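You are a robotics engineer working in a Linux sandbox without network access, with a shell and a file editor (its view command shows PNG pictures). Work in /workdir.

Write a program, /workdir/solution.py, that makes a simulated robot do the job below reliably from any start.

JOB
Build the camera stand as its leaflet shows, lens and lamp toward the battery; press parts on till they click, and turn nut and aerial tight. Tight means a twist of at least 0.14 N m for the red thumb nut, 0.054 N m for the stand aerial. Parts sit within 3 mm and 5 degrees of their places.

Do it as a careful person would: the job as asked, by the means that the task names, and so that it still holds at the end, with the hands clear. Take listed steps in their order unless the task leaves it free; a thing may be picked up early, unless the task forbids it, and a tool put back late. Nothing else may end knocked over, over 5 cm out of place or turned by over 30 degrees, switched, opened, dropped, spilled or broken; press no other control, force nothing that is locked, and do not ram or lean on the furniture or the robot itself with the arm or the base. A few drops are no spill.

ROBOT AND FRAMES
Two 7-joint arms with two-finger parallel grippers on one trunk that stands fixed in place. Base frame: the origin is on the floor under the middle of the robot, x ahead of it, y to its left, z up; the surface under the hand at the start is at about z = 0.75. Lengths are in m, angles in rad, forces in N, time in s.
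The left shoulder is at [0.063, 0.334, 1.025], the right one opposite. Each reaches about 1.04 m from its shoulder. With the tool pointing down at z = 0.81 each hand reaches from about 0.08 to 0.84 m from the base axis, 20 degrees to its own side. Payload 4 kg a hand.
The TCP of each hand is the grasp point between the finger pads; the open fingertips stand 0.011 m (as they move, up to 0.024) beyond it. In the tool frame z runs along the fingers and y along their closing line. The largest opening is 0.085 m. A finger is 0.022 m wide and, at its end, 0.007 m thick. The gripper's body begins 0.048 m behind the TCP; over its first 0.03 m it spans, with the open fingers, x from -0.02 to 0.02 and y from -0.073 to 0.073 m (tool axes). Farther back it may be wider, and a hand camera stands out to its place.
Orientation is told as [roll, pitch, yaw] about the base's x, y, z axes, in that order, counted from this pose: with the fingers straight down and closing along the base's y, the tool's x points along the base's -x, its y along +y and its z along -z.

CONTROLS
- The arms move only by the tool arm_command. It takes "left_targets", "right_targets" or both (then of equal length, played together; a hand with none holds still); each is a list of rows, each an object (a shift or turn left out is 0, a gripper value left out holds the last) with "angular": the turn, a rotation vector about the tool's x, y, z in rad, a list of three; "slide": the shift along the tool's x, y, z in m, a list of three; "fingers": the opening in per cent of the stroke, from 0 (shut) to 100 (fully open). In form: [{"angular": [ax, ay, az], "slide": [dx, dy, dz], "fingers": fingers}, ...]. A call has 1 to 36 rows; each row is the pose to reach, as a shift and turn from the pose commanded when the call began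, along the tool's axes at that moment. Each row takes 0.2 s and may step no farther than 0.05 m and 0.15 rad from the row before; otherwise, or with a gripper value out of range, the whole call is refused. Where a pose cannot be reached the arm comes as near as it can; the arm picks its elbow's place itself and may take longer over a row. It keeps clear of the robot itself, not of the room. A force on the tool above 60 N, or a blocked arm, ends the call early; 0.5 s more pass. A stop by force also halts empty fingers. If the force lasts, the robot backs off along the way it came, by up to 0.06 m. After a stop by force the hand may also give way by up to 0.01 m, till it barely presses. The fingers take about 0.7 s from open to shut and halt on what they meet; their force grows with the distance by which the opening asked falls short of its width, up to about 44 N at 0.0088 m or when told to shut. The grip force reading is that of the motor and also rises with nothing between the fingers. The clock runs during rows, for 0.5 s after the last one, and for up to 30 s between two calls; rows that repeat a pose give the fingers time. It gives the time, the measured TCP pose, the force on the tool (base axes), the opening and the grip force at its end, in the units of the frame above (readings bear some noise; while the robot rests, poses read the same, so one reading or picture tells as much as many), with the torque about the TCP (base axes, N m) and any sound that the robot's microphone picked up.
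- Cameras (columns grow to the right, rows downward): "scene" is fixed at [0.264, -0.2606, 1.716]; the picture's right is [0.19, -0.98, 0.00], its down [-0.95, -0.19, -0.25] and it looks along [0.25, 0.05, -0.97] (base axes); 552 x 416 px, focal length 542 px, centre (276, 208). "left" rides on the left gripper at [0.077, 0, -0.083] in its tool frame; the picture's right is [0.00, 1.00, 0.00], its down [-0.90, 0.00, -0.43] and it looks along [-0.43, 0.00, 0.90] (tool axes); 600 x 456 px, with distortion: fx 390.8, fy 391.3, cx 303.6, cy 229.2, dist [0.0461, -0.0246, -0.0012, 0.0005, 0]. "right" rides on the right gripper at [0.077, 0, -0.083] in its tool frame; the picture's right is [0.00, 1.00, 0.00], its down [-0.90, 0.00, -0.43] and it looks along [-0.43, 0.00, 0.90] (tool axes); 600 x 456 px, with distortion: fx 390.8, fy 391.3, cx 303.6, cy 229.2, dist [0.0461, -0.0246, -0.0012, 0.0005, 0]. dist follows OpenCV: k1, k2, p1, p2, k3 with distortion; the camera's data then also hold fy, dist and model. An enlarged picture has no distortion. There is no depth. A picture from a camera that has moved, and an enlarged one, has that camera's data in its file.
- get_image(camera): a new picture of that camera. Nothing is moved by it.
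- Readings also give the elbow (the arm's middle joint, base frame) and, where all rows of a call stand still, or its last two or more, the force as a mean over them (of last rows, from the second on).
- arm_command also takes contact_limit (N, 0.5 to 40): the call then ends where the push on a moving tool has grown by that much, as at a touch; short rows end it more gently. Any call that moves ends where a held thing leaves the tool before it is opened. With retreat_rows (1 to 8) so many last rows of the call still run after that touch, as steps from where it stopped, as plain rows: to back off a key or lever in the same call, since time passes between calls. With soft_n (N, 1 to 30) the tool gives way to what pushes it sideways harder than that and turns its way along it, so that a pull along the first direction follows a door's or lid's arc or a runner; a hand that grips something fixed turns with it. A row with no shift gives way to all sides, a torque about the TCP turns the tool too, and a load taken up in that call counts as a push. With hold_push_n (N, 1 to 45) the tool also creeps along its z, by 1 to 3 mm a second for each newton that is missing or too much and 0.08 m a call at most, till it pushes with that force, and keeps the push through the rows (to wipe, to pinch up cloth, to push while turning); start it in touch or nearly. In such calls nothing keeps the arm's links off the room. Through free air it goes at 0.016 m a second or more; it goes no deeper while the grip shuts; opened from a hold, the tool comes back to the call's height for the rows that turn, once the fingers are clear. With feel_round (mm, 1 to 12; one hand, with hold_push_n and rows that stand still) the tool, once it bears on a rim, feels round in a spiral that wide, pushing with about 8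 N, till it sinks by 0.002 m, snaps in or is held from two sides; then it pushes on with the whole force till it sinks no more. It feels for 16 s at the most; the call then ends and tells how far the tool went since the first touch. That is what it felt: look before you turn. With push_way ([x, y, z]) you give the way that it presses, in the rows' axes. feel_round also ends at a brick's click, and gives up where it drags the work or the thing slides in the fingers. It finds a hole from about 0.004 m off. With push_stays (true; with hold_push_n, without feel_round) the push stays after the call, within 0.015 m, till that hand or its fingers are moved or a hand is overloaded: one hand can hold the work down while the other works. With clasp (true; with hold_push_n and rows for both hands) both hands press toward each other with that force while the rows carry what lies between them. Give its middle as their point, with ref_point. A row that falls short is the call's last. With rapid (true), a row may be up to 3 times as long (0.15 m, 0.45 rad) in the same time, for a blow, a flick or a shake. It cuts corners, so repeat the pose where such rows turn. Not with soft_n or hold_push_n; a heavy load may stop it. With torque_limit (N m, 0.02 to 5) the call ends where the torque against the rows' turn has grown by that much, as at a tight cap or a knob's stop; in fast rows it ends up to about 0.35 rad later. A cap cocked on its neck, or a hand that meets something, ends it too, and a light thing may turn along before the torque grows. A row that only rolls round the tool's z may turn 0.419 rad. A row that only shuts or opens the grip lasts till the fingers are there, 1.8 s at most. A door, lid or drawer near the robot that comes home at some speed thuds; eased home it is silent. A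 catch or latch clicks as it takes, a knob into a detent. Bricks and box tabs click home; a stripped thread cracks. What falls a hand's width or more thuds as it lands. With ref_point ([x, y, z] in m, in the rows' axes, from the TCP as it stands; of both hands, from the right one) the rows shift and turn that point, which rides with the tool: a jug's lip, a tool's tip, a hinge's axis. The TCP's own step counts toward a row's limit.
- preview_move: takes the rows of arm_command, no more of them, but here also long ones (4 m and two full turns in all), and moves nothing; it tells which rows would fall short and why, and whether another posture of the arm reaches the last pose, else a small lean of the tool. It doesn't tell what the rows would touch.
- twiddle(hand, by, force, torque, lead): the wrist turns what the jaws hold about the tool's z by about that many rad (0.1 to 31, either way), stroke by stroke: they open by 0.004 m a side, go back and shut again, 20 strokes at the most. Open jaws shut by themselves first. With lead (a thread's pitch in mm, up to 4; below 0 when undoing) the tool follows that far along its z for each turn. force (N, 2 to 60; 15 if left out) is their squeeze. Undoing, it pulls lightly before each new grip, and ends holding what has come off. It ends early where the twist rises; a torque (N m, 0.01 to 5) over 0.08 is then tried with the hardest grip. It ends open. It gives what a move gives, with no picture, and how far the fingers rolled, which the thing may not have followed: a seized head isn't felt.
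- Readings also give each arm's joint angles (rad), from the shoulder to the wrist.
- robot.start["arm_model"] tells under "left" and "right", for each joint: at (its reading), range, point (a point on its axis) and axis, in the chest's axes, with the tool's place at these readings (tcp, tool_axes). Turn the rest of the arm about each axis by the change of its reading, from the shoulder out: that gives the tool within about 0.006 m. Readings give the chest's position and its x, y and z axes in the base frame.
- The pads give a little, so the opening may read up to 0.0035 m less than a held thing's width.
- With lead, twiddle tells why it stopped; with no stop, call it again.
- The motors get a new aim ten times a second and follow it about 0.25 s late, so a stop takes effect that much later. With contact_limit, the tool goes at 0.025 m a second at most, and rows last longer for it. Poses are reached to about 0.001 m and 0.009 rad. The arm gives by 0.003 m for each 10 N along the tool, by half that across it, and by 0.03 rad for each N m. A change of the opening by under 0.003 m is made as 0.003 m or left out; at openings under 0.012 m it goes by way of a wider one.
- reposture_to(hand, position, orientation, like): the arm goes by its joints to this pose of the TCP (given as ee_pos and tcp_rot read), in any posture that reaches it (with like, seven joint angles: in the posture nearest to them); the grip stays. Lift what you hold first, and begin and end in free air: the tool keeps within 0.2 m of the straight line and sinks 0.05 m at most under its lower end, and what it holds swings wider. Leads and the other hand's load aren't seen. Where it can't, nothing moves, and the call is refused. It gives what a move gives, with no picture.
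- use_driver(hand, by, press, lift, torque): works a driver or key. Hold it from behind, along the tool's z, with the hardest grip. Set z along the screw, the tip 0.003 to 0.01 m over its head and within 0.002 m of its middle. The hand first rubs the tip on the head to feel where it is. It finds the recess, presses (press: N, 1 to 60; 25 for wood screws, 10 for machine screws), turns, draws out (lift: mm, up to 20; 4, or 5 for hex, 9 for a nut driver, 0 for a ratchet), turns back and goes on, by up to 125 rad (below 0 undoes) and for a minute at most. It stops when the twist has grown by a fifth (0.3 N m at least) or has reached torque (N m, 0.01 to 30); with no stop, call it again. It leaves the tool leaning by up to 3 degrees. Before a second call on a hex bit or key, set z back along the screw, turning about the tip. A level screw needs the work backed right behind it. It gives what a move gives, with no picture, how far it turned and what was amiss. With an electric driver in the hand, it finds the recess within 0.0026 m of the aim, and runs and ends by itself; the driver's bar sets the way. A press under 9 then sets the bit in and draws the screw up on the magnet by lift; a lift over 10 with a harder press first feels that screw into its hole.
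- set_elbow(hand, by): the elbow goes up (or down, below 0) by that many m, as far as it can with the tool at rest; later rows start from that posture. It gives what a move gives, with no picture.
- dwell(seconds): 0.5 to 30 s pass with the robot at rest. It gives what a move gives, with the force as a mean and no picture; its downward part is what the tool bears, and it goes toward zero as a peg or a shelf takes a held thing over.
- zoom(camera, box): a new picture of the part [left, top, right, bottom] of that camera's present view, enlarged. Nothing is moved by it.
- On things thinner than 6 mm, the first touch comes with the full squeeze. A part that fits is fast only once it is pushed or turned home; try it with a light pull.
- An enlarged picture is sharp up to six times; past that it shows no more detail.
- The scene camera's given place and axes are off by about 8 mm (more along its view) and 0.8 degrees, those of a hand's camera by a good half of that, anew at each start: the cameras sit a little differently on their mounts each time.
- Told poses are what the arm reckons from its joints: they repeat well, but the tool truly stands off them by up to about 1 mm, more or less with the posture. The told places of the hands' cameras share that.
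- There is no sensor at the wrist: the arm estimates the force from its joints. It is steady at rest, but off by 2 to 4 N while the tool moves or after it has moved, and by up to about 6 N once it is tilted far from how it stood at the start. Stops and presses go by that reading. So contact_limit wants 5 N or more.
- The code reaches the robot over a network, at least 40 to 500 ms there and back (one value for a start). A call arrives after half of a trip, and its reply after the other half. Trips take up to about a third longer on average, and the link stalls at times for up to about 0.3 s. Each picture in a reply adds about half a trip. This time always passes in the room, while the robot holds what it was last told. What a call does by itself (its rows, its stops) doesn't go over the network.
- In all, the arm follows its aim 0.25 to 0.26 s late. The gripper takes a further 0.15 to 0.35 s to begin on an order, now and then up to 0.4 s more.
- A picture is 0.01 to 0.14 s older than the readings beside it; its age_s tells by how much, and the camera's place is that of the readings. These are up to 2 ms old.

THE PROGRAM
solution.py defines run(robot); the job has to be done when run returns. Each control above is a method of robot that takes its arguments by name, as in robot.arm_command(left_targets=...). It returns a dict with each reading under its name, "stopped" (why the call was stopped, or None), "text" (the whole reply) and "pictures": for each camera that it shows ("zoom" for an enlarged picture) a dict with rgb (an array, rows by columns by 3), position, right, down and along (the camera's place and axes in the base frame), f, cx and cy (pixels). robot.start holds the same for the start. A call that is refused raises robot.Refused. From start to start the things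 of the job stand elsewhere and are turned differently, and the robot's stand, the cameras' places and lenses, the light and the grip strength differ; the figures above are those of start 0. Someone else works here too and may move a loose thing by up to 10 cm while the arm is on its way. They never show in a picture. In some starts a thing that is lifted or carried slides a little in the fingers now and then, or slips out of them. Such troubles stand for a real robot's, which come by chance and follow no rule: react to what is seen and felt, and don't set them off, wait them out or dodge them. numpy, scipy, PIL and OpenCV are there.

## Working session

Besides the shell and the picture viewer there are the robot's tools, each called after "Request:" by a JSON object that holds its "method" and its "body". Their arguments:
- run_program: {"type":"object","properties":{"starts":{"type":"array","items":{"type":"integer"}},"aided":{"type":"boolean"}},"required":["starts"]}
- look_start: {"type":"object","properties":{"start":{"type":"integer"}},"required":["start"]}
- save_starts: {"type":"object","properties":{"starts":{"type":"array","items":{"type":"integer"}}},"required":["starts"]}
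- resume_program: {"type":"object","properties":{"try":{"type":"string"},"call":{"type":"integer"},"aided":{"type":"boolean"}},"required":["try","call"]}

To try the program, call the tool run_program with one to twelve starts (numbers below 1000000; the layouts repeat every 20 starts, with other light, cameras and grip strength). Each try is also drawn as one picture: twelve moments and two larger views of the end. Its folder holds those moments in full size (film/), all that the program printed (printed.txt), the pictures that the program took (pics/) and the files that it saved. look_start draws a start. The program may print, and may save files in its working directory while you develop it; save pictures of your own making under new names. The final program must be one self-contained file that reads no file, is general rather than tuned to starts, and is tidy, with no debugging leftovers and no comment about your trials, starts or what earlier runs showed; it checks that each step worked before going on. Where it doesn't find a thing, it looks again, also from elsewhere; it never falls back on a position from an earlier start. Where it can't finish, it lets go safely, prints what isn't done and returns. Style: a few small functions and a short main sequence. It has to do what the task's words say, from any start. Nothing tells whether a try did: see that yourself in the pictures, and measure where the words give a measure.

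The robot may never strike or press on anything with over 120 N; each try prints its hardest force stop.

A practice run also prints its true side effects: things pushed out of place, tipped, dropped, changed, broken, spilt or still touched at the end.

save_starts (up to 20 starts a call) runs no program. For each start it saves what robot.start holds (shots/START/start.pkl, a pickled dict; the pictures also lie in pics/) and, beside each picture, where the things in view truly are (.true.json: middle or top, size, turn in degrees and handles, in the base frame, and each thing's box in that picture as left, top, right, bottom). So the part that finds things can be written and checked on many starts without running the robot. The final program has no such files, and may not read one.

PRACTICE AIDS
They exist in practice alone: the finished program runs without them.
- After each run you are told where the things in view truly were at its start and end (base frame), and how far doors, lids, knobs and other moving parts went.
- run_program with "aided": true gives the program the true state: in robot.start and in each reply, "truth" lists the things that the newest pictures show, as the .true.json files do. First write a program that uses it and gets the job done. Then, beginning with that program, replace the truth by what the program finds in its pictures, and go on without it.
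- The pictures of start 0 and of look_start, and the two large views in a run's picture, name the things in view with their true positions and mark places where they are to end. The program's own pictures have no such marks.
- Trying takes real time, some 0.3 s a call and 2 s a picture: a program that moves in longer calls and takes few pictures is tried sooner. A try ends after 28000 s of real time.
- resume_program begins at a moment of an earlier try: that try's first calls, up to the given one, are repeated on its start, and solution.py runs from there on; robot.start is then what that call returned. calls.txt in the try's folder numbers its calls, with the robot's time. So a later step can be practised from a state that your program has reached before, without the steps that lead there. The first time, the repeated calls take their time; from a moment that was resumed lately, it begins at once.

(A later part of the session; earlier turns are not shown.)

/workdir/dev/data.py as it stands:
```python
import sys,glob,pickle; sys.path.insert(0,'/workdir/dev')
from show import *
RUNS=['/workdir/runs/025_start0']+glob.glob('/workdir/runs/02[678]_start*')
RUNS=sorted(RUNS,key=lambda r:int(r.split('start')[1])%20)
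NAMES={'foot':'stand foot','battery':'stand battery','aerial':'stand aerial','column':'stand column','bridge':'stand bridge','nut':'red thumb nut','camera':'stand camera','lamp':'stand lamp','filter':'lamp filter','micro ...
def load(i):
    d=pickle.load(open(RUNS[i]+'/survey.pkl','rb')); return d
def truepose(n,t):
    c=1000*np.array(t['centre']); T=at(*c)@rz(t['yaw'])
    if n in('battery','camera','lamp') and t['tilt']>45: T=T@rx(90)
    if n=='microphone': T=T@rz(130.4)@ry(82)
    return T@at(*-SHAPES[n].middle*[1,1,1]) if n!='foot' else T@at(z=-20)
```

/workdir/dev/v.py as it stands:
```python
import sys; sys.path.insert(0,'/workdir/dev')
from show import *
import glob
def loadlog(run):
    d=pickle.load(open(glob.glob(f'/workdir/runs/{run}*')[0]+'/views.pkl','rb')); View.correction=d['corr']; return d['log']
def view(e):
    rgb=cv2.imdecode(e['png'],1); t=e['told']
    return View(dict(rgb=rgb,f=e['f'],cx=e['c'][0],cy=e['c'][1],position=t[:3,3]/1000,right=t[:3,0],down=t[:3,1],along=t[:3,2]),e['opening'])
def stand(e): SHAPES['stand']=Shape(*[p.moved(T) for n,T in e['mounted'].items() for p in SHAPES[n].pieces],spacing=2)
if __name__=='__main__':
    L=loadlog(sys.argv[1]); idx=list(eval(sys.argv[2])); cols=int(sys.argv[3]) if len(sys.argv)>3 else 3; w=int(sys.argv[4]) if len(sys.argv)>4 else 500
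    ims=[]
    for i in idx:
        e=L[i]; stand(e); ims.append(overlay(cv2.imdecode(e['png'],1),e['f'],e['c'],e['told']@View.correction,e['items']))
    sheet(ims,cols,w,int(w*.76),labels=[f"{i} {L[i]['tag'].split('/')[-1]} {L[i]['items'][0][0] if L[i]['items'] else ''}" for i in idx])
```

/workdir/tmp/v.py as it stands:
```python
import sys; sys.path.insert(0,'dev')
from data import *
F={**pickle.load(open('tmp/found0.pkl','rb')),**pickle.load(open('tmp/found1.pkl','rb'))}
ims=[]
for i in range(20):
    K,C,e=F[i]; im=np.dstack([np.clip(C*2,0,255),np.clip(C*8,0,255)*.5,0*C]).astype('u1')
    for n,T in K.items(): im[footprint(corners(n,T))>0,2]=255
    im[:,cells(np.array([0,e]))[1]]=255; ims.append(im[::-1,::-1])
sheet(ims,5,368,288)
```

Request:
{"method": "run_program", "body": {"starts": [0,1], "aided": true}}

```text
start 0: the program ran to its end; ended at 1066 s after 414 calls; force stops 0; side effects: none; picture: runs/037_start0/film.png
truly, at the start (base frame, m): stand foot middle [0.495, -0.308, 0.77], turned -96.0 degrees; stand bridge middle [0.641, -0.268, 0.759], turned -68.0 degrees; lamp filter middle [0.615, -0.075, 0.781], turned 0.0 degrees; stand battery middle [0.359, -0.415, 0.758], turned -142.0 degrees; stand aerial middle [0.555, -0.075, 0.791], turned -90.0 degrees; stand column middle [0.678, -0.412, 0.805], turned -85.0 degrees; red thumb nut middle [0.593, -0.142, 0.757], turned -15.0 degrees; stand camera middle [0.397, -0.103, 0.768], turned -34.0 degrees; stand lamp middle [0.541, -0.476, 0.766], turned -97.0 degrees; plug-in microphone middle [0.497, -0.174, 0.758], turned -171.0 degrees; thumb nut middle [0.46, 0.05, 0.757], turned -90.0 degrees; pack cover middle [0.48, 0.2, 0.754], turned -90.0 degrees; contact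 board middle [0.605, 0.05, 0.754], turned 0.0 degrees; pack base middle [0.565, 0.2, 0.8], turned -90.0 degrees; battery cell middle [0.69, 0.119, 0.786], turned -90.0 degrees; battery cell middle [0.69, 0.152, 0.786], turned -90.0 degrees
truly, at the end (base frame, m): stand foot middle [0.495, -0.308, 0.77], turned -96.0 degrees; stand bridge middle [0.514, -0.31, 0.865], turned -96.0 degrees; lamp filter middle [0.493, -0.366, 0.904], turned -97.0 degrees; stand battery middle [0.459, -0.304, 0.794], turned -96.0 degrees; stand aerial middle [0.453, -0.361, 0.808], turned 9.0 degrees; stand column middle [0.515, -0.31, 0.825], turned -96.0 degrees; red thumb nut middle [0.515, -0.31, 0.872], turned -29.0 degrees; stand camera middle [0.517, -0.252, 0.889], turned -96.0 degrees; stand lamp middle [0.504, -0.367, 0.891], turned -97.0 degrees; plug-in microphone middle [0.521, -0.252, 0.929], turned 120.0 degrees; cell spacer middle [0.605, 0.35, 0.755], turned 0.0 degrees; pack cover middle [0.48, 0.2, 0.754], turned -90.0 degrees; pack base middle [0.565, 0.2, 0.8], turned -90.0 degrees
   0.  -0.2] 0.99 true-err [-0.7  0.6 -0.6] 
-- mark 25 t955.4 real 945
   inspect#85 microphone 1 [0.74, 0.28, 0.27, 0.22] [0.4 0.5] up [-1.  -0.   0.1]
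== microphone t964 move price 22.1 grip 21/39 *0 slant 43 43 [ 474.2 -154.3  754.4] -> [ 375.3 -146.5  754.4]
   see#86 take/sight microphone [-0.   0.9 -0.2] [ 1.4  0.  -0.2] 0.68 true-err [0.  0.3 0.7] 
   !travel put_down [ 360.9 -121.6  812.1] [0.2 0.4] q [-5.5 10.5 -9.7 19.8  1.5  6.8 17.6] model [-1.8  7.9 -3.7 20.  -6.   8.  24.8]
   see#87 put_down/check_grip/check_grip microphone [-0.2 -0.1 -0.7] [-0.   1.1 -0. ] 0.58 true-err [-0.3 -0.7 -0.6] apart 0.9
   t995 put_down/feel  z 0.2 F [0.4 0.2 0.4] w 20.9  row 10: touch commanded pose now lies on the row's line,  
-- mark 26 t998.0 real 980
== microphone t998 MOUNT price 15.0 grip 21/39 *0 slant 47 -35 [ 375.3 -146.5  754.4] -> [ 522.2 -246.5  899. ]
   see#88 take/sight microphone [-0.1 -1.4 -0.9] [-1.8 -0.   0.3] 0.78 true-err [-0.9  0.   0.7] 
   see#89 insert/check_grip/check_grip microphone [ 0.6  0.  -0.4] [-0.   0.1  0. ] 0.84 true-err [-0.1 -0.8 -0.4] apart 0.2
   see#90 insert/sight stand [ 0.3 -0.   0. ] [-0.  -0.  -0.2] 0.51 true-err [-1.   0.5 -0. ] 
   see#91 insert/remeasure camera [ 5.3 -1.6  0. ] [ 0.  -0.   1.7] 0.87 true-err [-0.4  0.4 -0. ] 
-- mark 27 t1034.2 real 1015
   see#92 fasten/press/sight/sight stand [0.2 0.3 0. ] [ 0.   0.  -0.2] 0.66 true-err [-0.7  0.3 -0. ] 
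   see#93 fasten/press/sight/remeasure microphone [ 0.4 -0.   0. ] [ 0.   0.  -1.3] 0.86 true-err [-0.5 -0.8 -0.5] 
   t1045 fasten/press/feel  [ 520.4 -250.3  981.9] F [0.3 1.9 1.1] w 0.0  row 8: touch commanded pose now lies on the row's line, a 
   t1048 fasten/press/push_till_click/push {'hold_push_n': 10} [ 519.8 -248.3  979.9] F [1.9 5.  9.5] w 0.0   
   t1050 fasten/press/push_till_click/push {'hold_push_n': 16} [ 519.7 -247.7  979.1] F [ 2.2  5.5 14.9] w 0.0   
   t1052 fasten/press/push_till_click/push {'hold_push_n': 22} [ 520.1 -245.2  978. ] F [ 3.7  9.5 20.7] w 0.0   snap
   t1054 fasten/press/push_till_click/push {'hold_push_n': 2} [ 520.1 -249.8  980.4] F [-0.7  3.2  1.8] w 0.0   
The camera stand is built.
END t 1066.2 elbow 139 calls 318 pics 94 real 1054
   foot [0. 0. 0.] -0.0   battery [0. 0. 0.] -0.0   aerial [ 0.1 -0.1  0. ] -0.0   column [-0.2  0.1  0. ] -0.0   bridge [ 0.4 -0.2 -0. ] -2.0   nut [-0.2 -0.2  0. ] -0.0   camera [ 0.3  0.6 -0. ] -0.3   lamp [-0.1 -1.  -0. ] -2.0   filter [-0.9 -0.8 -0. ] -2.2   microphone [0.7 0.6 0. ] -0.3

start 1: the program ran to its end; ended at 2257 s after 782 calls; force stops 0; side effects: none; picture: runs/037_start1/film.png
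truly, at the start (base frame, m): stand foot middle [0.585, -0.55, 0.77], turned 84.0 degrees; stand bridge middle [0.559, -0.273, 0.759], turned -156.0 degrees; lamp filter middle [0.615, -0.075, 0.781], turned 0.0 degrees; stand battery middle [0.442, -0.411, 0.758], turned 55.0 degrees; stand aerial middle [0.555, -0.075, 0.791], turned -90.0 degrees; stand column middle [0.52, -0.36, 0.805], turned -88.0 degrees; red thumb nut middle [0.611, -0.169, 0.757], turned -53.0 degrees; stand camera middle [0.29, -0.143, 0.768], turned 98.0 degrees; stand lamp middle [0.401, -0.152, 0.766], turned -8.0 degrees; plug-in microphone middle [0.597, -0.021, 0.758], turned -56.0 degrees; cell spacer middle [0.605, 0.35, 0.755], turned 0.0 degrees; battery cell middle [0.69, 0.28, 0.786], turned -90.0 degrees; battery cell middle [0.69, 0.248, 0.786], turned -90.0 degrees; pack base middle [0.565, 0.2, 0.8], turned -90.0 degrees; pack cover middle [0.48, 0.2, 0.754], turned -90.0 degrees; battery cell middle [0.69, 0.216, 0.786], turned -90.0 degrees
truly, at the end (base frame, m): stand foot middle [0.585, -0.55, 0.77], turned 84.0 degrees; stand bridge middle [0.565, -0.548, 0.865], turned 84.0 degrees; lamp filter middle [0.585, -0.491, 0.904], turned 86.0 degrees; stand battery middle [0.621, -0.554, 0.794], turned 84.0 degrees; stand aerial middle [0.627, -0.497, 0.808], turned 47.0 degrees; stand column middle [0.565, -0.548, 0.825], turned 84.0 degrees; red thumb nut middle [0.565, -0.548, 0.872], turned 107.0 degrees; stand camera middle [0.563, -0.606, 0.889], turned 84.0 degrees; stand lamp middle [0.575, -0.49, 0.891], turned 86.0 degrees; plug-in microphone middle [0.559, -0.606, 0.93], turned 57.0 degrees; cell spacer middle [0.605, 0.35, 0.755], turned 0.0 degrees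; pack cover middle [0.48, 0.2, 0.754], turned -90.0 degrees; camera stand leaflet middle [0.772, -0.388, 0.883], turned -93.0 degrees; pack base middle [0.565, 0.2, 0.8], turned -90.0 degrees
0 missing ['microphone'] moved {} off {}
-- mark 44 t1822.5 real 1788
Trouble: the microphone is not to be seen.
-- mark 45 t1822.5 real 1788
   t1834 take_stock  [ 485.7 -262.3 1080.7] F [ 0.1 -1.1  1.4] w 84.8   
  survey t1879 # [203] wall -690.0 missing ['microphone'] moved {} off {}
-- mark 46 t1879.4 real 1838
Trouble: the microphone is not to be seen.
-- mark 47 t1879.4 real 1839
   t1895 take_stock  [ 492.2 -258.6 1079.6] F [ 0.3 -0.8  1. ] w 84.8   
  survey t1939 # [213] wall -690.0 missing ['microphone'] moved {} off {}
-- mark 48 t1939.3 real 1884
Trouble: the microphone is not to be seen.
-- mark 49 t1939.3 real 1884
   t1949 take_stock  [ 483.9 -262.8 1080.2] F [ 0.5 -1.9  2.1] w 84.8   
   !travel take_stock/survey/look_from [ 681.9 -163.6 1050. ] [2.1 0.3] q [ 1.9  5.7 -1.3 11.3  0.9 10.9 -0.5] model [ 2.7  5.6 -0.  11.4  0.  10.9 -0.1]
  survey t1992 # [223] wall -690.0 missing ['microphone'] moved {} off {}
-- mark 50 t1992.9 real 1930
Trouble: the microphone is not to be seen.
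-- mark 51 t1992.9 real 1930
   t2007 take_stock  [ 472.2 -260.7 1079.3] F [ 1.5 -0.4  1. ] w 84.8   
  survey t2052 # [233] wall -690.0 missing ['microphone'] moved {} off {}
-- mark 52 t2052.4 real 1980
Trouble: the microphone is not to be seen.
-- mark 53 t2052.4 real 1980
   t2066 take_stock  [ 473.7 -268.8 1079.1] F [0.3 0.6 1.5] w 84.8   
  survey t2111 # [243] wall -690.0 missing ['microphone'] moved {} off {}
-- mark 54 t2111.5 real 2031
Trouble: the microphone is not to be seen.
-- mark 55 t2111.5 real 2031
   t2124 take_stock  [ 476.6 -275.9 1080.6] F [ 1.5 -0.4  1.3] w 84.8   
  survey t2170 # [253] wall -690.0 missing ['microphone'] moved {} off {}
-- mark 56 t2170.0 real 2081
Trouble: the microphone is not to be seen.
-- mark 57 t2170.0 real 2081
   t2184 take_stock  [ 480.6 -271.6 1079.5] F [ 1.  -1.2  2.5] w 84.8   
  survey t2230 # [263] wall -690.0 missing [] moved {} off {'microphone': 749}
-- mark 58 t2230.0 real 2133
   !travel starts/inspect/look_round/look_from [678.5  85.4 878.1] [32.6  0.5] q [  5.9  13.2   2.6   0.2  -2.6  18.  -26.8] model [  6.   13.6  -0.    0.   -0.   17.9 -26.9]
Trouble: the arm fell short of its aim.
Not done: microphone.
END t 2256.8 elbow 190 calls 507 pics 273 real 2148
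   foot [0. 0. 0.] -0.0   battery [0. 0. 0.] -0.0   aerial [0.2 0.1 0. ] -0.0   column [-0.4 -0.4  0. ] -0.0   bridge [ 0.6 -2.7 -0. ] 2.6   nut [ 0.1 -0.   0. ] -0.0   camera [-4.2 -1.7 -0. ] 3.5   lamp [0.1 0.6 0. ] 2.8   filter [0.8 0.8 0. ] 2.8
```

```bash
cd /workdir; cat runs/037_start0/printed.txt | sed 's/commanded pose now.*line,.\{0,3\}//' | cut -c1-190
```

```text
-- mark 0 t6.0 real 4
   t7 take_stock  [ 427.4 -524.4 1080.4] F [-1.1  0.6 -0.8] w 85.3   
   see#0 take_stock/survey/calibrate stand [ 0.1  0.  -0. ] [-0.  -0.   0.1] 0.59 true-err [-0.8  0.6 -0. ] 
   see#1 take_stock/survey/calibrate stand [ 0.  0. -0.] [-0. -0.  0.] 0.83 true-err [-0.8  0.5 -0. ] 
  survey t69 # [2] wall -690.0 missing [] moved {} off {'microphone': 4}
-- mark 1 t69.6 real 70
   inspect#12 battery 1 [0.98, 0.79, 0.42, 0.39] [0.2 0.3] up [-0.  1.  0.]
== battery t85 move price 13.8 grip 40/58 *0 slant 0 0 [ 372.9 -433.8  758. ] -> [ 388.  -580.8  758. ]
   see#13 take/sight battery [0.2 0.  0.5] [-0.  -0.1  0. ] 0.98 true-err [-1.3  0.4  0. ] 
Trouble: the fingers missed the battery.
-- mark 2 t103.9 real 93
   t105 take_stock  [ 357.6 -415.   839.8] F [-0.4  0.3 -0.4] w 58.0   
  survey t146 # [14] wall -690.0 missing [] moved {'battery': array([75.2,  0.6])} off {'microphone': 4}
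-- mark 3 t146.1 real 138
   inspect#24 battery 1 [0.93, 0.74, 0.37, 0.3] [0.2 0.3] up [0. 1. 0.]
== battery t164 move price 14.2 grip 40/58 *0 slant -35 -35 [ 306.4 -397.1  758. ] -> [ 340. -304.  758.]
   see#25 take/sight battery [-0.1  0.   0.4] [-0.  -0.2  0. ] 1.0 true-err [-0.2  0.4  0. ] 
   see#26 put_down/check_grip/check_grip battery [ 0.1  0.6 -0.7] [-0.5  0.1  0. ] 1.0 true-err [-0.1 -0.2  0.1] apart 0.9
   t187 put_down/feel  z 0.0 F [-0.1 -1.2  0.7] w 40.0  row 10: touch 
-- mark 4 t189.8 real 171
== battery t189 move price 6.9 grip 40/58 *0 slant 55 -35 [ 340. -304.  758.] -> [ 400. -540.  750.]
   see#27 take/sight battery [-0.4 -0.  -0.3] [-0.   0.1 -0. ] 1.0 true-err [-0.6  0.7 -0. ] 
   see#28 put_down/check_grip/check_grip battery [ 0.2 -0.   0.1] [-0. -0.  0.] 1.0 true-err [-0.7  0.1 -0.2] apart 0.2
   t221 put_down/feel  z -0.0 F [-0.9  0.6  0.2] w 40.0  row 11: touch 
-- mark 5 t224.4 real 201
== battery t224 MOUNT price 0.3 grip 40/58 *0 slant 0 0 [ 400. -540.  750.] -> [ 458.4 -303.5  770. ]
   see#29 take/sight battery [ 0.5  1.3 -0. ] [-0.  -0.   0.5] 0.97 true-err [-0.6  0.2 -0. ] 
   see#30 insert/check_grip/check_grip battery [ 0.1 -0.1  0.3] [-0.2 -0.1 -0. ] 0.91 true-err [-0.5  0.2 -0.2] apart 0.3
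   see#31 insert/sight stand [ 0.  -0.1 -0. ] [-0.  -0.   0.1] 0.96 true-err [-1.   0.6  0. ] 
   t247 insert/feel  [-0.3  0.1  4. ] F [-0.5  1.3 -1.9] w 40.0  row 12: touch 
-- mark 6 t247.2 real 220
   t249 fasten/push_till_click/push {'hold_push_n': 10} [-0.3  0.1  1.5] F [1.1 0.9 9.6] w 40.0   
   t251 fasten/push_till_click/push {'hold_push_n': 16} [-0.   0.3 -0.2] F [-0.3  0.8 15.5] w 40.0   snap
   t254 fasten/push_till_click/push {'hold_push_n': 2} [-0.   0.2 -0.2] F [1.9 1.4 0.1] w 40.0   
-- mark 7 t256.4 real 229
   inspect#32 aerial 1 [0.77, 0.03, 0.03, 0.0] [0.4 0.9] up [0. 0. 1.]
== aerial t260 MOUNT price 0.6 grip 13/31 *0 slant 0 0 [554.6 -75.3 754. ] -> [ 452.1 -361.2  770. ]
   see#33 take/sight aerial [-0.3  0.1  0. ] [ 0.   0.  -6.5] 0.76 true-err [-0.5  0.1  0.3] 
   see#34 insert/check_grip/check_grip aerial [0.2 0.  0.2] [ 0.6 -0.3  0. ] 0.74 true-err [-0.8 -0.1 -0.2] apart 0.4
   see#35 insert/sight stand [-0.1  0.1 -0. ] [-0.   0.   0.1] 0.77 true-err [-0.9  0.7  0. ] 
   t291 insert/feel  [-0.1 -0.   2.8] F [-0.2  0.6  0.9] w 12.2  row 8: touch 
-- mark 8 t291.9 real 259
   t352 fasten/screw/twiddle {'torque': 0.11} [ 0.6 -0.2  1. ] F [-0.1  0.4  0.5] w 18.7 14.835  
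   t388 fasten/screw/twiddle {'torque': 0.11} [-0.3 -0.8 -0.1] F [ 0.2 -0.2  0.3] w 18.7 3.822 the twist at the wrist rose to the torque asked for 
   t400 fasten/screw/twiddle {'torque': 0.11} [-0.4 -0.8 -0.1] F [-0.2  0.4 -0.6] w 18.7 0.035 the twist at the wrist rose to the torque asked for 
   see#36 fasten/sight/sight stand [-0.  -0.2  0. ] [ 0.  0. -0.] 0.87 true-err [-1.   0.8  0. ] 
   see#37 fasten/sight/remeasure aerial [ 0.1 -0.1  0. ] [ 0. -0. -1.] 0.84 true-err [-1.1  0.8 -0.6] 
-- mark 9 t406.1 real 364
   inspect#38 column 1 [0.88, 0.19, 0.17, 0.16] [0.5 1.9] up [-0.  0.  1.]
== column t409 MOUNT price 0.0 grip 24/42 *0 slant 0 0 [ 677.3 -411.2  750. ] -> [ 513.9 -309.3  770. ]
   see#39 take/sight column [ 0.1  0.  -0. ] [0.  0.  1.2] 0.87 true-err [-0.7  0.7 -0.5] 
   see#40 insert/check_grip/check_grip column [ 0.3  0.4 -0.1] [ 0.4 -0.3 -0. ] 0.91 true-err [-0.8  0.9 -0.1] apart 0.6
   see#41 insert/sight stand [ 0.2  0.1 -0. ] [-0. -0. -0.] 0.85 true-err [-0.9  0.6  0. ] 
   t428 insert/feel  [ 0.  -0.3  1.6] F [-0.3  1.7 -0.4] w 24.1  row 16: touch 
-- mark 10 t428.8 real 381
   t431 fasten/push_till_click/push {'hold_push_n': 10} [-0.1  0.2  1.4] F [-1.3  1.7  8.4] w 24.1   
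   t433 fasten/push_till_click/push {'hold_push_n': 16} [-0.2 -0.   0.2] F [-1.4  0.2 15.7] w 24.1   snap
   t435 fasten/push_till_click/push {'hold_push_n': 2} [-0.2  0.1  0.2] F [-0.9 -0.2  1.5] w 24.1   
-- mark 11 t438.0 real 390
   inspect#42 bridge 1 [0.88, 0.36, 0.35, 0.3] [0.1 0. ] up [0. 0. 1.]
== bridge t441 MOUNT price 1.4 grip 30/48 *0 slant 0 0 [ 640.6 -267.8  750. ] -> [ 514.  -309.5  855. ]
   see#43 take/sight bridge [-0.2  0.1 -0. ] [0.  0.  0.1] 0.8 true-err [-0.4  0.4  0.3] 
   see#44 insert/check_grip/check_grip bridge [-0.  -0.3 -0.4] [-0.   0.3 -0.1] 0.87 true-err [-0.8  0.3 -0. ] apart 0.9
   see#45 insert/sight stand [ 0.2 -0.   0. ] [ 0. -0.  0.] 0.89 true-err [-1.   0.5  0. ] 
   see#46 insert/remeasure column [0. 0. 0.] [ 0.  0. -0.] 0.0 true-err [-0.1  0.4 -0.5] 
   t466 insert/feel  [-0.6  0.2  0.3] F [ 0.4  1.6 -0.3] w 29.9  row 18: touch 
-- mark 12 t466.7 real 414
   see#47 fasten/sight/sight stand [-0.4  0.4 -0. ] [ 0. -0.  0.] 0.77 true-err [-0.5  0.8  0. ] 
   see#48 fasten/sight/remeasure bridge [-0.5 -0.1 -0. ] [-0.   0.   0.1] 0.76 true-err [-0.7  0.2 -0.6] 
-- mark 13 t473.2 real 420
   inspect#49 nut 1 [0.99, 0.47, 0.39, 0.33] [0.4 3.7] up [0. 0. 1.]
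== nut t477 MOUNT price 0.9 grip 26/44 *0 slant 0 0 [ 592.8 -142.7  750. ] -> [ 514.4 -309.3  865. ]
   see#50 take/sight nut [-0.3 -0.1  0. ] [-0.  -0.   0.4] 0.99 true-err [-0.3 -0.4 -0. ] 
   see#51 insert/check_grip/check_grip nut [-0.4  0.1  0.7] [ 0.  -0.9 -0. ] 0.99 true-err [0.  0.5 0.6] apart 0.3
   see#52 insert/sight stand [ 0.3 -0.3  0. ] [-0.  0. -0.] 0.85 true-err [-0.9  0.5  0. ] 
   see#53 insert/remeasure column [-0.2  0.1  0. ] [0.  0.  0.7] 0.95 true-err [ 0.1  0.6 -0.5] 
   t498 insert/feel  [-0.1 -0.1  6.7] F [-0.8 -0.4  0.1] w 25.2  row 10: touch 
-- mark 14 t498.1 real 444
   t563 fasten/screw/twiddle {'torque': 0.35} [-0.2 -0.5  3.5] F [-0.6 -0.6 -1.3] w 38.2 17.628  
   t623 fasten/screw/twiddle {'torque': 0.35} [0.4 0.6 1.4] F [ 0.4  0.5 -1.2] w 38.2 12.566  
   t675 fasten/screw/twiddle {'torque': 0.35} [0.1 0.2 0.8] F [-0.4  1.3 -1.4] w 38.2 7.522 the twist at the wrist rose to the torque asked for 
   t687 fasten/screw/twiddle {'torque': 0.35} [-0.2 -0.2  0.8] F [-0.4 -0.1 -1.5] w 38.2 0.017 the twist at the wrist rose to the torque asked for 
   see#54 fasten/sight/sight stand [-0.1  0.2 -0. ] [-0.   0.  -0.1] 0.75 true-err [-0.7  0.6  0. ] 
   see#55 fasten/sight/remeasure nut [ 0.  -0.3  0. ] [-0.  -0.  -5.2] 0.89 true-err [0.  0.7 0. ] 
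-- mark 15 t692.9 real 679
   inspect#56 camera 1 [0.96, 0.53, 0.51, 0.47] [0.3 0. ] up [-0.  1.  0.]
== camera t696 move price 12.4 grip 42/60 *0 slant 0 0 [410.  -83.5 772. ] -> [336. -80. 772.]
   see#57 take/sight camera [ 0.  0. -0.] [ 0. -0. -0.] 0.97 true-err [-0.4 -0.4  0.5] 
   see#58 put_down/check_grip/check_grip camera [-0.1  0.  -0.2] [-0.8  0.  -0. ] 0.94 true-err [-0.3  0.1 -0. ] apart 0.8
   t722 put_down/feel  z 0.1 F [ 1.   0.9 -0.2] w 42.1  row 10: touch 
-- mark 16 t724.4 real 708
== camera t724 move price 6.3 grip 42/60 *0 slant -35 55 [336. -80. 772.] -> [358.2 -77.  750. ]
   see#59 take/sight camera [-0.2  0.  -0.2] [0.  0.1 0. ] 0.96 true-err [-0.2 -0.2 -0.5] 
   see#60 put_down/check_grip/check_grip camera [0.1 0.1 0.1] [-0.2 -0.1 -0. ] 0.96 true-err [-0.9  0.2  0.3] apart 0.3
   t750 put_down/feel  z -0.1 F [-1.   2.1  0. ] w 42.1  row 10: touch 
-- mark 17 t752.9 real 736
== camera t752 MOUNT price 0.3 grip 42/60 *0 slant 0 0 [358.2 -77.  750. ] -> [ 520.3 -251.3  865. ]
   see#61 take/sight camera [-0.3  0.3  0. ] [-0.   0.   0.4] 0.96 true-err [-0.4 -0.9  0. ] 
   see#62 insert/check_grip/check_grip camera [-0.   0.8  0.3] [0.2 0.1 0. ] 0.83 true-err [-0.5  0.2  0.4] apart 0.6
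   see#63 insert/sight stand [ 0.2 -0.  -0. ] [-0.   0.   0.1] 0.87 true-err [-0.7  0.4  0. ] 
   see#64 insert/remeasure bridge [ 0.2 -0.  -0. ] [-0.  -0.  -0.1] 0.82 true-err [-0.9 -0.4 -0.6] 
-- mark 18 t779.9 real 761
   see#65 fasten/press/sight/sight stand [-0.2 -0.3 -0. ] [-0.  0. -0.] 0.56 true-err [-0.9  0.6 -0. ] 
   see#66 fasten/press/sight/remeasure camera [-4.6  2.6 -0. ] [-0.   0.  -2.1] 0.58 true-err [0.5 2.3 3. ] 
   t790 fasten/press/feel  [ 522.7 -246.8  933.7] F [-0.7  0.4 -0.7] w 0.0  row 8: touch 
   t792 fasten/press/push_till_click/push {'hold_push_n': 10} [ 522.6 -246.2  933.3] F [-2.2  1.3 10.6] w 0.0   
   t794 fasten/press/push_till_click/push {'hold_push_n': 16} [ 522.6 -245.9  933. ] F [-2.3  2.5 16.6] w 0.0   
   t796 fasten/press/push_till_click/push {'hold_push_n': 22} [ 522.3 -245.6  932.8] F [-1.6  2.4 21.9] w 0.0   
   t799 fasten/press/push_till_click/push {'hold_push_n': 28} [ 522.  -245.2  932.4] F [-3.6  2.4 29.3] w 0.0   
   t801 fasten/press/push_till_click/push {'hold_push_n': 34} [ 522.2 -245.8  931.6] F [-1.9  1.3 33.4] w 0.0   snap
   t803 fasten/press/push_till_click/push {'hold_push_n': 2} [ 522.5 -246.4  932.2] F [-1.6  0.6  2.3] w 0.0   
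-- mark 19 t804.7 real 797
   inspect#67 lamp 1 [0.95, 0.75, 0.49, 0.49] [0.5 0.3] up [-0.  1. -0.]
== lamp t809 move price 13.8 grip 50/68 *0 slant 0 0 [ 566.2 -479.4  770.8] -> [ 607.1 -542.4  770.8]
   see#68 take/sight lamp [-0.  -0.   0.1] [ 0.  0. -0.] 0.88 true-err [-0.5 -0.3  0.4] 
   see#69 put_down/check_grip/check_grip lamp [-0.2 -1.4  0.1] [-1.2  0.1 -0. ] 0.68 true-err [-0.  -0.2 -1.3] apart 1.0
   t833 put_down/feel  z 0.2 F [ 1.5  1.7 -0.9] w 50.0  row 11: touch 
-- mark 20 t836.2 real 826
== lamp t836 move price 7.8 grip 50/68 *0 slant -35 55 [ 607.1 -542.4  770.8] -> [ 620.  -395.6  750. ]
   see#70 take/sight lamp [-0.6 -0.   1.5] [ 0.   0.8 -0. ] 0.82 true-err [-0.1  1.2  0.4] 
   see#71 put_down/check_grip/check_grip lamp [ 0.5 -0.7 -0.6] [-0.4 -0.   0.1] 0.97 true-err [ 0.1  0.6 -0.4] apart 0.9
   t869 put_down/feel  z 0.3 F [-0.7  3.6 -0.5] w 50.0  row 11: touch 
-- mark 21 t872.2 real 861
== lamp t872 MOUNT price 0.3 grip 50/68 *0 slant 0 0 [ 620.  -395.6  750. ] -> [ 507.9 -366.9  865. ]
   see#72 take/sight lamp [ 0.5 -0.9 -0. ] [-0.   0.   0.3] 0.93 true-err [-0.5  0.1 -0.2] 
   see#73 insert/check_grip/check_grip lamp [ 0.   0.1 -1.2] [ 2.2 -0.   0. ] 0.98 true-err [-1.1  0.2 -1.3] apart 1.3
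   SLID [0.1 0.  1.2] [-0.   2.2 -0. ] found 0.98 0.98 True
   see#74 insert/sight stand [-0.1 -0.2 -0. ] [-0.  0. -0.] 0.56 true-err [-1.1  0.7 -0. ] 
   see#75 insert/remeasure bridge [ 0.7 -0.1  0. ] [-0.  0. -2.] 0.8 true-err [-1.5 -0.8 -1.7] 
-- mark 22 t901.2 real 884
   see#76 fasten/press/sight/sight stand [-0.5  0.1 -0. ] [ 0.  -0.   0.5] 0.58 true-err [-1.   1.1 -0. ] 
   see#77 fasten/press/sight/remeasure lamp [-0.1 -0.1 -0. ] [-0.  0. -0.] 0.97 true-err [-1.3  0.1 -1.2] 
   t911 fasten/press/feel  [ 506.1 -367.6  939.4] F [ 1.3 -0.9  1.7] w 0.0  row 8: touch 
   t913 fasten/press/push_till_click/push {'hold_push_n': 10} [ 506.1 -369.3  937.3] F [-0.3 -2.6 11.2] w 0.0   
   t915 fasten/press/push_till_click/push {'hold_push_n': 16} [ 506.  -371.2  936.1] F [ 1.2 -6.6 15.5] w 0.0   snap
   t917 fasten/press/push_till_click/push {'hold_push_n': 2} [ 506.5 -368.4  938.3] F [ 2.2 -0.5  0.9] w 0.0   
-- mark 23 t918.9 real 905
   inspect#78 filter 1 [0.98, 0.38, 0.38, 0.23] [0.4 0. ] up [ 0. -0.  1.]
== filter t924 MOUNT price 0.9 grip 4/22 *0 slant 0 0 [614.6 -75.  754. ] -> [ 491.6 -364.6  876.6]
   see#79 take/sight filter [ 0.1 -0.2  0. ] [ 0.   0.  -1.5] 0.89 true-err [-0.3 -0.2 -0.1] 
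   see#80 insert/check_grip/check_grip filter [-0.4  0.3 -1.1] [ 0.1 -1.   0. ] 0.81 true-err [ 0.3  0.8 -1.2] apart 0.8
   see#81 insert/sight stand [0.3 0.5 0. ] [-0.  -0.  -0.3] 0.54 true-err [-0.5  0.8 -0. ] 
   see#82 insert/remeasure lamp [-0.3  1.3 -0. ] [ 0. -0. -0.] 0.89 true-err [ 0.1  0.8 -0.2] 
   t949 insert/feel  [0.4 0.3 0.5] F [ 1.2  1.7 -0.3] w 4.0  row 8: touch 
-- mark 24 t949.6 real 939
   see#83 fasten/sight/sight stand [-0.1 -0.5  0. ] [-0.   0.   0.5] 0.49 true-err [-1.   0.9 -0. ] 
   see#84 fasten/sight/remeasure filter [-0.3  0.2 -0. ] [ 0.   0.  -0.2] 0.99 true-err [-0.7  0.6 -0.6] 
-- mark 25 t955.4 real 945
   inspect#85 microphone 1 [0.74, 0.28, 0.27, 0.22] [0.4 0.5] up [-1.  -0.   0.1]
== microphone t964 move price 22.1 grip 21/39 *0 slant 43 43 [ 474.2 -154.3  754.4] -> [ 375.3 -146.5  754.4]
   see#86 take/sight microphone [-0.   0.9 -0.2] [ 1.4  0.  -0.2] 0.68 true-err [0.  0.3 0.7] 
   !travel put_down [ 360.9 -121.6  812.1] [0.2 0.4] q [-5.5 10.5 -9.7 19.8  1.5  6.8 17.6] model [-1.8  7.9 -3.7 20.  -6.   8.  24.8]
   see#87 put_down/check_grip/check_grip microphone [-0.2 -0.1 -0.7] [-0.   1.1 -0. ] 0.58 true-err [-0.3 -0.7 -0.6] apart 0.9
   t995 put_down/feel  z 0.2 F [0.4 0.2 0.4] w 20.9  row 10: touch 
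-- mark 26 t998.0 real 980
== microphone t998 MOUNT price 15.0 grip 21/39 *0 slant 47 -35 [ 375.3 -146.5  754.4] -> [ 522.2 -246.5  899. ]
   see#88 take/sight microphone [-0.1 -1.4 -0.9] [-1.8 -0.   0.3] 0.78 true-err [-0.9  0.   0.7] 
   see#89 insert/check_grip/check_grip microphone [ 0.6  0.  -0.4] [-0.   0.1  0. ] 0.84 true-err [-0.1 -0.8 -0.4] apart 0.2
   see#90 insert/sight stand [ 0.3 -0.   0. ] [-0.  -0.  -0.2] 0.51 true-err [-1.   0.5 -0. ] 
   see#91 insert/remeasure camera [ 5.3 -1.6  0. ] [ 0.  -0.   1.7] 0.87 true-err [-0.4  0.4 -0. ] 
-- mark 27 t1034.2 real 1015
   see#92 fasten/press/sight/sight stand [0.2 0.3 0. ] [ 0.   0.  -0.2] 0.66 true-err [-0.7  0.3 -0. ] 
   see#93 fasten/press/sight/remeasure microphone [ 0.4 -0.   0. ] [ 0.   0.  -1.3] 0.86 true-err [-0.5 -0.8 -0.5] 
   t1045 fasten/press/feel  [ 520.4 -250.3  981.9] F [0.3 1.9 1.1] w 0.0  row 8: touch 
   t1048 fasten/press/push_till_click/push {'hold_push_n': 10} [ 519.8 -248.3  979.9] F [1.9 5.  9.5] w 0.0   
   t1050 fasten/press/push_till_click/push {'hold_push_n': 16} [ 519.7 -247.7  979.1] F [ 2.2  5.5 14.9] w 0.0   
   t1052 fasten/press/push_till_click/push {'hold_push_n': 22} [ 520.1 -245.2  978. ] F [ 3.7  9.5 20.7] w 0.0   snap
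   t1054 fasten/press/push_till_click/push {'hold_push_n': 2} [ 520.1 -249.8  980.4] F [-0.7  3.2  1.8] w 0.0   
The camera stand is built.
END t 1066.2 elbow 139 calls 318 pics 94 real 1054
   foot [0. 0. 0.] -0.0   battery [0. 0. 0.] -0.0   aerial [ 0.1 -0.1  0. ] -0.0   column [-0.2  0.1  0. ] -0.0   bridge [ 0.4 -0.2 -0. ] -2.0   nut [-0.2 -0.2  0. ] -0.0   camera [ 0.3  0.6
```

```bash
cd /workdir && cat runs/037_start1/printed.txt | sed 's/commanded pose now.*line,.\{0,3\}//' | cut -c1-190 | awk '/== bridge/{p=1} p' | head -150
```

```text
== bridge t547 MOUNT price 0.3 grip 30/48 *0 slant 0 0 [ 559.1 -272.7  750. ] -> [ 564.7 -548.3  855. ]
   see#43 take/sight bridge [ 0.1 -0.  -0. ] [ 0.  0. -0.] 0.75 true-err [0.  0.2 0.4] 
   see#44 insert/check_grip/check_grip bridge [-0.4  0.2 -0.8] [ 0.  -0.5 -0. ] 0.88 true-err [ 0.3 -0.5 -1.1] apart 1.0
   see#45 insert/sight stand [-0.1  0.2 -0. ] [-0.  -0.  -0.3] 0.77 true-err [-0.6 -0.6  0. ] 
   see#46 insert/remeasure column [-0.  0.  0.] [ 0.  0. -0.] 0.0 true-err [-0.4 -0.2 -0.5] 
   t579 insert/feel  [ 0.1 -0.3 -0.3] F [ 1.4 -0.4  2.5] w 30.0  row 18: touch 
-- mark 12 t579.7 real 507
   see#47 fasten/sight/sight stand [ 0.3 -0.1 -0. ] [ 0.  -0.  -0.1] 0.68 true-err [-0.4 -0.3 -0. ] 
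   see#48 fasten/sight/remeasure bridge [-0.6 -0.1 -0. ] [ 0.   0.  -0.1] 0.89 true-err [-0.3 -0.5 -0.7] 
-- mark 13 t587.6 real 515
   inspect#49 nut 1 [0.99, 0.44, 0.44, 0.37] [0.2 8.4] up [-0.  0.  1.]
== nut t593 MOUNT price 0.9 grip 26/44 *0 slant 0 0 [ 610.7 -169.7  750. ] -> [ 564.7 -547.9  865. ]
   see#50 take/sight nut [-0.4  0.4  0. ] [ 0.  -0.   0.8] 0.98 true-err [-0.1 -0.2  0. ] 
   see#51 insert/check_grip/check_grip nut [-1.4 -0.1  1.1] [-0. -1.  0.] 0.97 true-err [ 0.4 -1.1  0.3] apart 0.9
   see#52 insert/sight stand [-0.3 -0.2 -0. ] [0.  0.  0.1] 0.75 true-err [-0.3 -0.6 -0. ] 
   see#53 insert/remeasure column [-0.4 -0.4  0. ] [ 0.   0.  -3.3] 0.87 true-err [ 0.2 -0.7 -0.5] 
   t628 insert/feel  [-0.   0.3 14.6] F [ 0.7 -0.4  1.3] w 25.2  row 6: touch 
   t631 insert/push {'hold_push_n': 10, 'feel_round': 3} [ 1.  -0.   6.2] F [ 0.2 -0.3  0.7] w 25.2  row 8: it sank and bears again, or is held from two sides 
-- mark 14 t631.0 real 558
   t693 fasten/screw/twiddle {'torque': 0.35} [ 0.2 -0.3  4.8] F [0.5 0.1 0.6] w 38.0 14.661  
   t753 fasten/screw/twiddle {'torque': 0.35} [1.2 0.9 3.5] F [ 0.7 -0.6  1.6] w 38.0 12.566  
   t819 fasten/screw/twiddle {'torque': 0.35} [ 0.1 -0.1  2.5] F [ 0.2 -0.2  1.4] w 38.0 10.228 the twist at the wrist rose to the torque asked for 
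   t831 fasten/screw/twiddle {'torque': 0.35} [0.3 0.2 2.5] F [0.7 0.2 0.9] w 38.0 0.017 the twist at the wrist rose to the torque asked for 
   see#54 fasten/sight/sight stand [ 0.2 -0.1  0. ] [-0.   0.   0.1] 0.75 true-err [-0.2 -0.4  0. ] 
   see#55 fasten/sight/remeasure nut [0.6 0.4 0. ] [-0.  -0.   9.4] 0.99 true-err [-0.   0.1  0. ] 
-- mark 15 t838.8 real 801
   inspect#56 camera 1 [0.95, 0.57, 0.52, 0.51] [0.4 0.3] up [0. 1. 0.]
== camera t846 move price 10.9 grip 42/60 *0 slant -35 55 [ 265.6 -146.6  772. ] -> [ 500.  -296.5  750. ]
   see#57 take/sight camera [-0.2  0.   0.3] [ 0.   0.2 -0. ] 0.94 true-err [-0.3 -0.3  0.5] 
   see#58 put_down/check_grip/check_grip camera [ 0.3 -0.   0.9] [-0.1 -0.   0. ] 0.98 true-err [ 0.8 -0.3 -0.1] apart 0.6
   t877 put_down/feel  z -0.2 F [-0.2 -0.4  4.3] w 42.0  row 11: touch 
-- mark 16 t880.8 real 838
== camera t880 MOUNT price 4.4 grip 42/60 *0 slant 0 0 [ 500.  -296.5  750. ] -> [ 558.1 -606.2  865. ]
   see#59 take/sight camera [-0.3 -0.2  0. ] [0.  0.  0.3] 0.9 true-err [-0.3 -0.2  0. ] 
   see#60 insert/check_grip/check_grip camera [0.2 0.2 0.1] [ 0.6 -0.1  0.1] 0.86 true-err [ 0.7 -0.2  0.4] apart 0.4
   see#61 insert/sight stand [ 0.  -0.4  0. ] [-0.   0.   0.2] 0.78 true-err [ 0.2 -0.4  0. ] 
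   see#62 insert/remeasure bridge [ 0.4  0.3 -0. ] [ 0.  -0.  -0.2] 0.98 true-err [ 0.1 -0.3 -0.6] 
-- mark 17 t910.5 real 865
   see#63 fasten/press/sight/sight stand [-0.4  0.2 -0. ] [0. 0. 0.] 0.6 true-err [ 0.  -0.8  0. ] 
   see#64 fasten/press/sight/remeasure camera [-4.  -2.3 -0. ] [-0.  -0.   3.8] 0.6 true-err [ 1.4 -1.7  3. ] 
   t926 fasten/press/push_till_click/push {'hold_push_n': 10} [ 560.  -612.   931.5] F [ 0.1 -1.2  9.2] w 0.0   
   t929 fasten/press/push_till_click/push {'hold_push_n': 16} [ 559.5 -612.6  930.7] F [ 0.7 -2.3 16.1] w 0.0   
   t931 fasten/press/push_till_click/push {'hold_push_n': 22} [ 559.4 -612.8  930.2] F [ 0.1 -3.  22.8] w 0.0   
   t934 fasten/press/push_till_click/push {'hold_push_n': 28} [ 558.9 -613.1  929.6] F [ 1.4 -3.3 28.6] w 0.0   
   t937 fasten/press/push_till_click/push {'hold_push_n': 34} [ 559.5 -613.5  928.6] F [ 2.  -3.1 34.2] w 0.0   snap
   t939 fasten/press/push_till_click/push {'hold_push_n': 2} [ 560.2 -611.6  931.5] F [ 0.4 -1.1  2.5] w 0.0   
-- mark 18 t941.1 real 908
   inspect#65 lamp 1 [0.86, 0.65, 0.54, 0.44] [0.5 0.3] up [0. 1. 0.]
== lamp t949 move price 7.6 grip 50/68 *0 slant -35 55 [ 404.7 -127.   770.8] -> [ 500.  -295.6  750. ]
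   see#66 take/sight lamp [-0.4 -0.   1.1] [ 0.  -0.2 -0. ] 0.79 true-err [-0.5 -1.6  0.4] 
   see#67 put_down/check_grip/check_grip lamp [ 0.  -2.5 -1.3] [-2.7  0.   0. ] 0.97 true-err [0.3 0.  0.7] apart 2.3
   SLID [ 0.4 -0.   2.8] [-0.   2.7 -0. ] found 0.97 0.97 True
   t984 put_down/feel  z 0.7 F [ 0.3 -0.2  3.1] w 50.0  row 10: touch 
-- mark 19 t987.6 real 953
== lamp t987 MOUNT price 0.3 grip 50/68 *0 slant 0 0 [ 500.  -295.6  750. ] -> [ 571.6 -491.1  865. ]
   see#68 take/sight lamp [ 0.1 -1.2 -0. ] [ 0.   0.  -0.2] 0.9 true-err [ 0.1 -1.2 -0.2] 
   see#69 insert/check_grip/check_grip lamp [0.1 0.8 0.2] [-0.3  0.   0. ] 0.87 true-err [ 0.4  0.1 -0. ] apart 1.0
   see#70 insert/sight stand [ 0.1 -0.   0. ] [-0.  0.  0.] 0.61 true-err [ 0.1 -0.7  0. ] 
   see#71 insert/remeasure bridge [ 0.8 -3.  -0. ] [-0.  -0.   2.9] 0.49 true-err [ 3.  -0.2 -1.6] 
-- mark 20 t1011.7 real 978
   see#72 fasten/press/sight/sight stand [-0.1  0.4  0. ] [-0. -0.  0.] 0.6 true-err [-0.3 -0.8  0. ] 
   see#73 fasten/press/sight/remeasure lamp [-0.1  0.9  0. ] [-0.  0. -0.] 0.89 true-err [-1.1  0.3 -1.1] 
   t1025 fasten/press/feel  [ 571.1 -487.7  938.1] F [-0.7 -0.2  2.5] w 0.0  row 8: touch 
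   t1027 fasten/press/push_till_click/push {'hold_push_n': 10} [ 570.7 -487.2  936.2] F [1.3 1.8 8.7] w 0.0   
   t1030 fasten/press/push_till_click/push {'hold_push_n': 16} [ 570.7 -484.4  933.9] F [-0.2  3.9 16.6] w 0.0   snap
   t1032 fasten/press/push_till_click/push {'hold_push_n': 2} [ 571.2 -487.1  936.5] F [-0.5  1.   4.2] w 0.0   
-- mark 21 t1034.2 real 1006
   inspect#74 filter 1 [1.0, 0.25, 0.03, 0.02] [0.2 0.4] up [ 0. -0.  1.]
== filter t1040 MOUNT price 0.9 grip 42/60 *0 slant 0 0 [614.6 -75.3 754. ] -> [ 585.1 -491.4  876.6]
   see#75 take/sight filter [ 0.2 -0.2 -0. ] [0.  0.  0.3] 0.98 true-err [-0.3 -0.6 -0.1] 
   see#76 insert/check_grip/check_grip filter [ 0.   0.8 -2.8] [ 0.3  0.  -0. ] 0.98 true-err [ 0.4  0.1 -0.1] apart 1.5
   SLID [-0.8 -0.   2.8] [-0.  -0.3  0. ] found 0.98 0.98 True
   see#77 insert/sight stand [-0.1 -0.2 -0. ] [ 0.  -0.  -0.3] 0.57 true-err [-0.1 -0.8  0. ] 
   see#78 insert/remeasure lamp [-0.3 -0.1  0. ] [0.  0.  0.3] 0.97 true-err [-0.5 -0.  -0.1] 
-- mark 22 t1073.8 real 1045
   see#79 fasten/sight/sight stand [-0.2  0.1 -0. ] [ 0. -0. -0.] 0.59 true-err [-0.2 -1.   0. ] 
   see#80 fasten/sight/remeasure filter [-0.   0.1  0. ] [-0.  -0.   0.1] 0.98 true-err [-0.6  0.1 -0.5] 
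-- mark 23 t1081.0 real 1054
   inspect#81 microphone 1 [0.84, 0.27, 0.23, 0.22] [0.8 0.2] up [-1.   0.   0.1]
== microphone t1088 MOUNT price 23.3 grip 21/28 *5 slant -27 55 [626.3 -23.4 754.4] -> [ 559.4 -610.7  899. ]
   see#82 take/sight microphone [ 0.2 -0.1  1.3] [-0.2  0.   0. ] 0.88 true-err [-2.1  0.5  0.7] 
   see#83 insert/check_grip/check_grip microphone [6.8 0.2 6.8] [ -0.  -10.4   0. ] 0.74 true-err [-0.3 -1.1  8. ] apart 8.1
   see#84 insert/sight stand [ 1.8  5.5 -0. ] [ 0.  -0.   3.8] 0.25 true-err [-5.5  1.3  0. ] 
Trouble: the stand is not where it was.
-- mark 24 t1125.2 real 1092
   t1128 take_stock  [ 0.1  0.8 39.1] F [-0.2  0.3  2.8] w 20.8   
  survey t1177 # [85] wall -690.0 missing [] moved {} off {}
-- mark 25 t1177.8 real 1156
== microphone t1177 MOUNT price 17.8 grip 21/28 *5 slant 0 55 [ 506.5 -265.7 1036.1] -> [ 559.1 -610.1  899. ]
   see#95 insert/check_grip/check_grip microphone [7.  0.1 0.9] [  0.  -10.3   0. ] 0.86 true-err [-0.2 -1.2  7.9] apart 6.8
   SLID [ 4.7 -0.1  5.2] [ 0.  10.3  0. ] found 0.86 0.86 False
-- mark 26 t1195.2 real 1173
== microphone t1195 MOUNT price 17.8 grip 21/28 *5 slant 55 45 [ 558.4 -616.6  938.9] -> [ 559.1 -610.1  899. ]
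   see#96 insert/check_grip/check_grip microphone [ 0.3 -0.2  0.7] [ 0.  -0.8 -0. ] 0.93 true-err [ 0.  -3.   8.4] apart 0.4
   see#97 insert/sight stand [-1.2  1.  -0. ] [-0.  -0.  -5.4] 0.38 true-err [-1.5 -1.6 -0. ] 
Trouble: the stand is not where it was.
-- mark 27 t1202.7 real 1183
   t1206 take_stock  [-0.8 -0.1 39.3] F [-0.4 -0.3  3. ] w 20.4   
Trouble: the stand is not to be seen.
-- mark 28 t1252.8 real 1251
   t1270 take_stock  z 280.0 F [ 1.9 -0.1  0.6] w 20.0   
  survey t1315 # [108] wall -690.0 missing [] moved {} off {}
-- mark 29 t1315.8 real 1327
== microphone t1315 MOUNT price 17.8 grip 21/28 *5 slant 0 45 [ 518.8 -249.1 1030.1] -> [ 559.3 -610.4  899. ]
   see#118 insert/check_grip/check_grip microphone [-0.3  0.3 -6.4] [ 0.  -0.8  0. ] 0.95 true-err [ 0.3 -2.4  7.8] apart 2.4
   SLID [-4.7 -0.3  4.3] [ 0.   0.8 -0. ] found 0.95 0.95 True
   see#119 insert/sight stand [-2.1  0.2 -0. ] [-0.  -0.  -6.3] 0.43 true-err [-0.7 -2.8  0. ] 
Trouble: the stand is not where it was.
-- mark 30 t1335.2 real 1345
   t1338 take_stock  [ 0.8 -0.4 32.6] F [-0.6 -0.5  2.6] w 19.6   
  survey t1386 # [120] wall -692.5 missing [] moved {} off {}
-- mark 31 t1386.8 real 1407
== microphone t1386 MOUNT price 17.5 grip 21/28 *5 slant 0 44 [ 520.5 -266.7 1025.3] -> [ 559.4 -610.3  899. ]
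   see#130 insert/check_grip/check_grip microphone [-0.2 -0.2 -6.6] [-0.   0.2 -0. ] 0.98 true-err [-0.3 -1.3  7.4] apart 1.2
   see#131 insert/sight stand [-0.5  0.2  0. ] [-0.  -0.  -2.7] 0.47 true-err [-0.4 -1.1  0. ] 
   see#132 insert/remeasure camera [ 1.1 -4.9  0. ] [ 0.   0.  23.4] 0.28 true-err [ 1.7 -1.9  0. ] 
   t1409 insert/feel  [ 0.6 -0.2 12.9] F [-0.2 -0.2  4.5] w 0.0  row 4: the held thing left the tool; the commanded pose i 
Trouble: the microphone did not go into its seat.
-- mark 32 t1410.8 real 1432
   t1412 take_stock  [ 0.7  0.1 46.5] F [-0.1  0.4  2.1] w 0.0   
  survey t1463 # [133] wall -690.0 missing ['microphone'] moved {} off {}
-- mark 33 t1463.2 real 1481
Trouble: the microphone is not to be seen.
-- mark 34 t1463.2 real 1481
   t1478 take_stock  [ 491.6 -272.7 1080.7] F [-0.1 -1.3  0.6] w 84.8   
  survey t1523 # [143] wall -690.0 missing ['microphone'] moved {} off {}
-- mark 35 t1523.0 real 1531
Trouble: the microphone is not to be seen.
-- mark 36 t1523.0 real 1531
   t1536 take_stock  [ 488.8 -279.8 1080.5] F [ 0.4 -0.3  1.5] w 84.8   
  survey t1581 # [153] wall -690.0 missing ['microphone'] moved {} off {}
-- mark 37 t1581.1 real 1581
Trouble: the microphone is not to be seen.
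-- mark 38 t1581.1 real 1581
   t1595 take_stock  [ 490.1 -264.6 1080.7] F [ 0.1 -0.9  0.7] w 84.8   
  survey t1640 # [163] wall -690.0 missing ['microphone'] moved {} off {}
-- mark 39 t1640.4 real 1632
Trouble: the microphone is not to be seen.
-- mark 40 t1640.4 real 1632
   t1654 take_stock  [ 492.4 -267.8 1079.8] F [ 0.5 -0.7  1.8] w 84.8   
  survey t1700 # [173] wall -690.0 missing ['microphone'] moved {} off {}
-- mark 41 t1700.2 real 1683
Trouble: the microphone is not to be seen.
-- mark 42 t1700.2 real 1683
   t1713 take_stock  [ 489.6 -263.8 1079.7] F [ 1.6 -0.3  1.4] w 84.8   
Trouble: the stand is not to be seen.
-- mark 43 t1758.3 real 1738
   t1777 take_stock  [ 479.5 -257.8 1079.5] F [ 0.  -1.8  1.1] w 84.8   
  survey t1822 # [193] wall -690.0 missing ['microphone'] moved {} off {}
-- mark 44 t1822.5 real 1788
```

```bash
cd /workdir && python3 dev/v.py 037_start1 "[82,83,95,96,118,130,64,71,84]" 3 560
```

```text
(no output)
```

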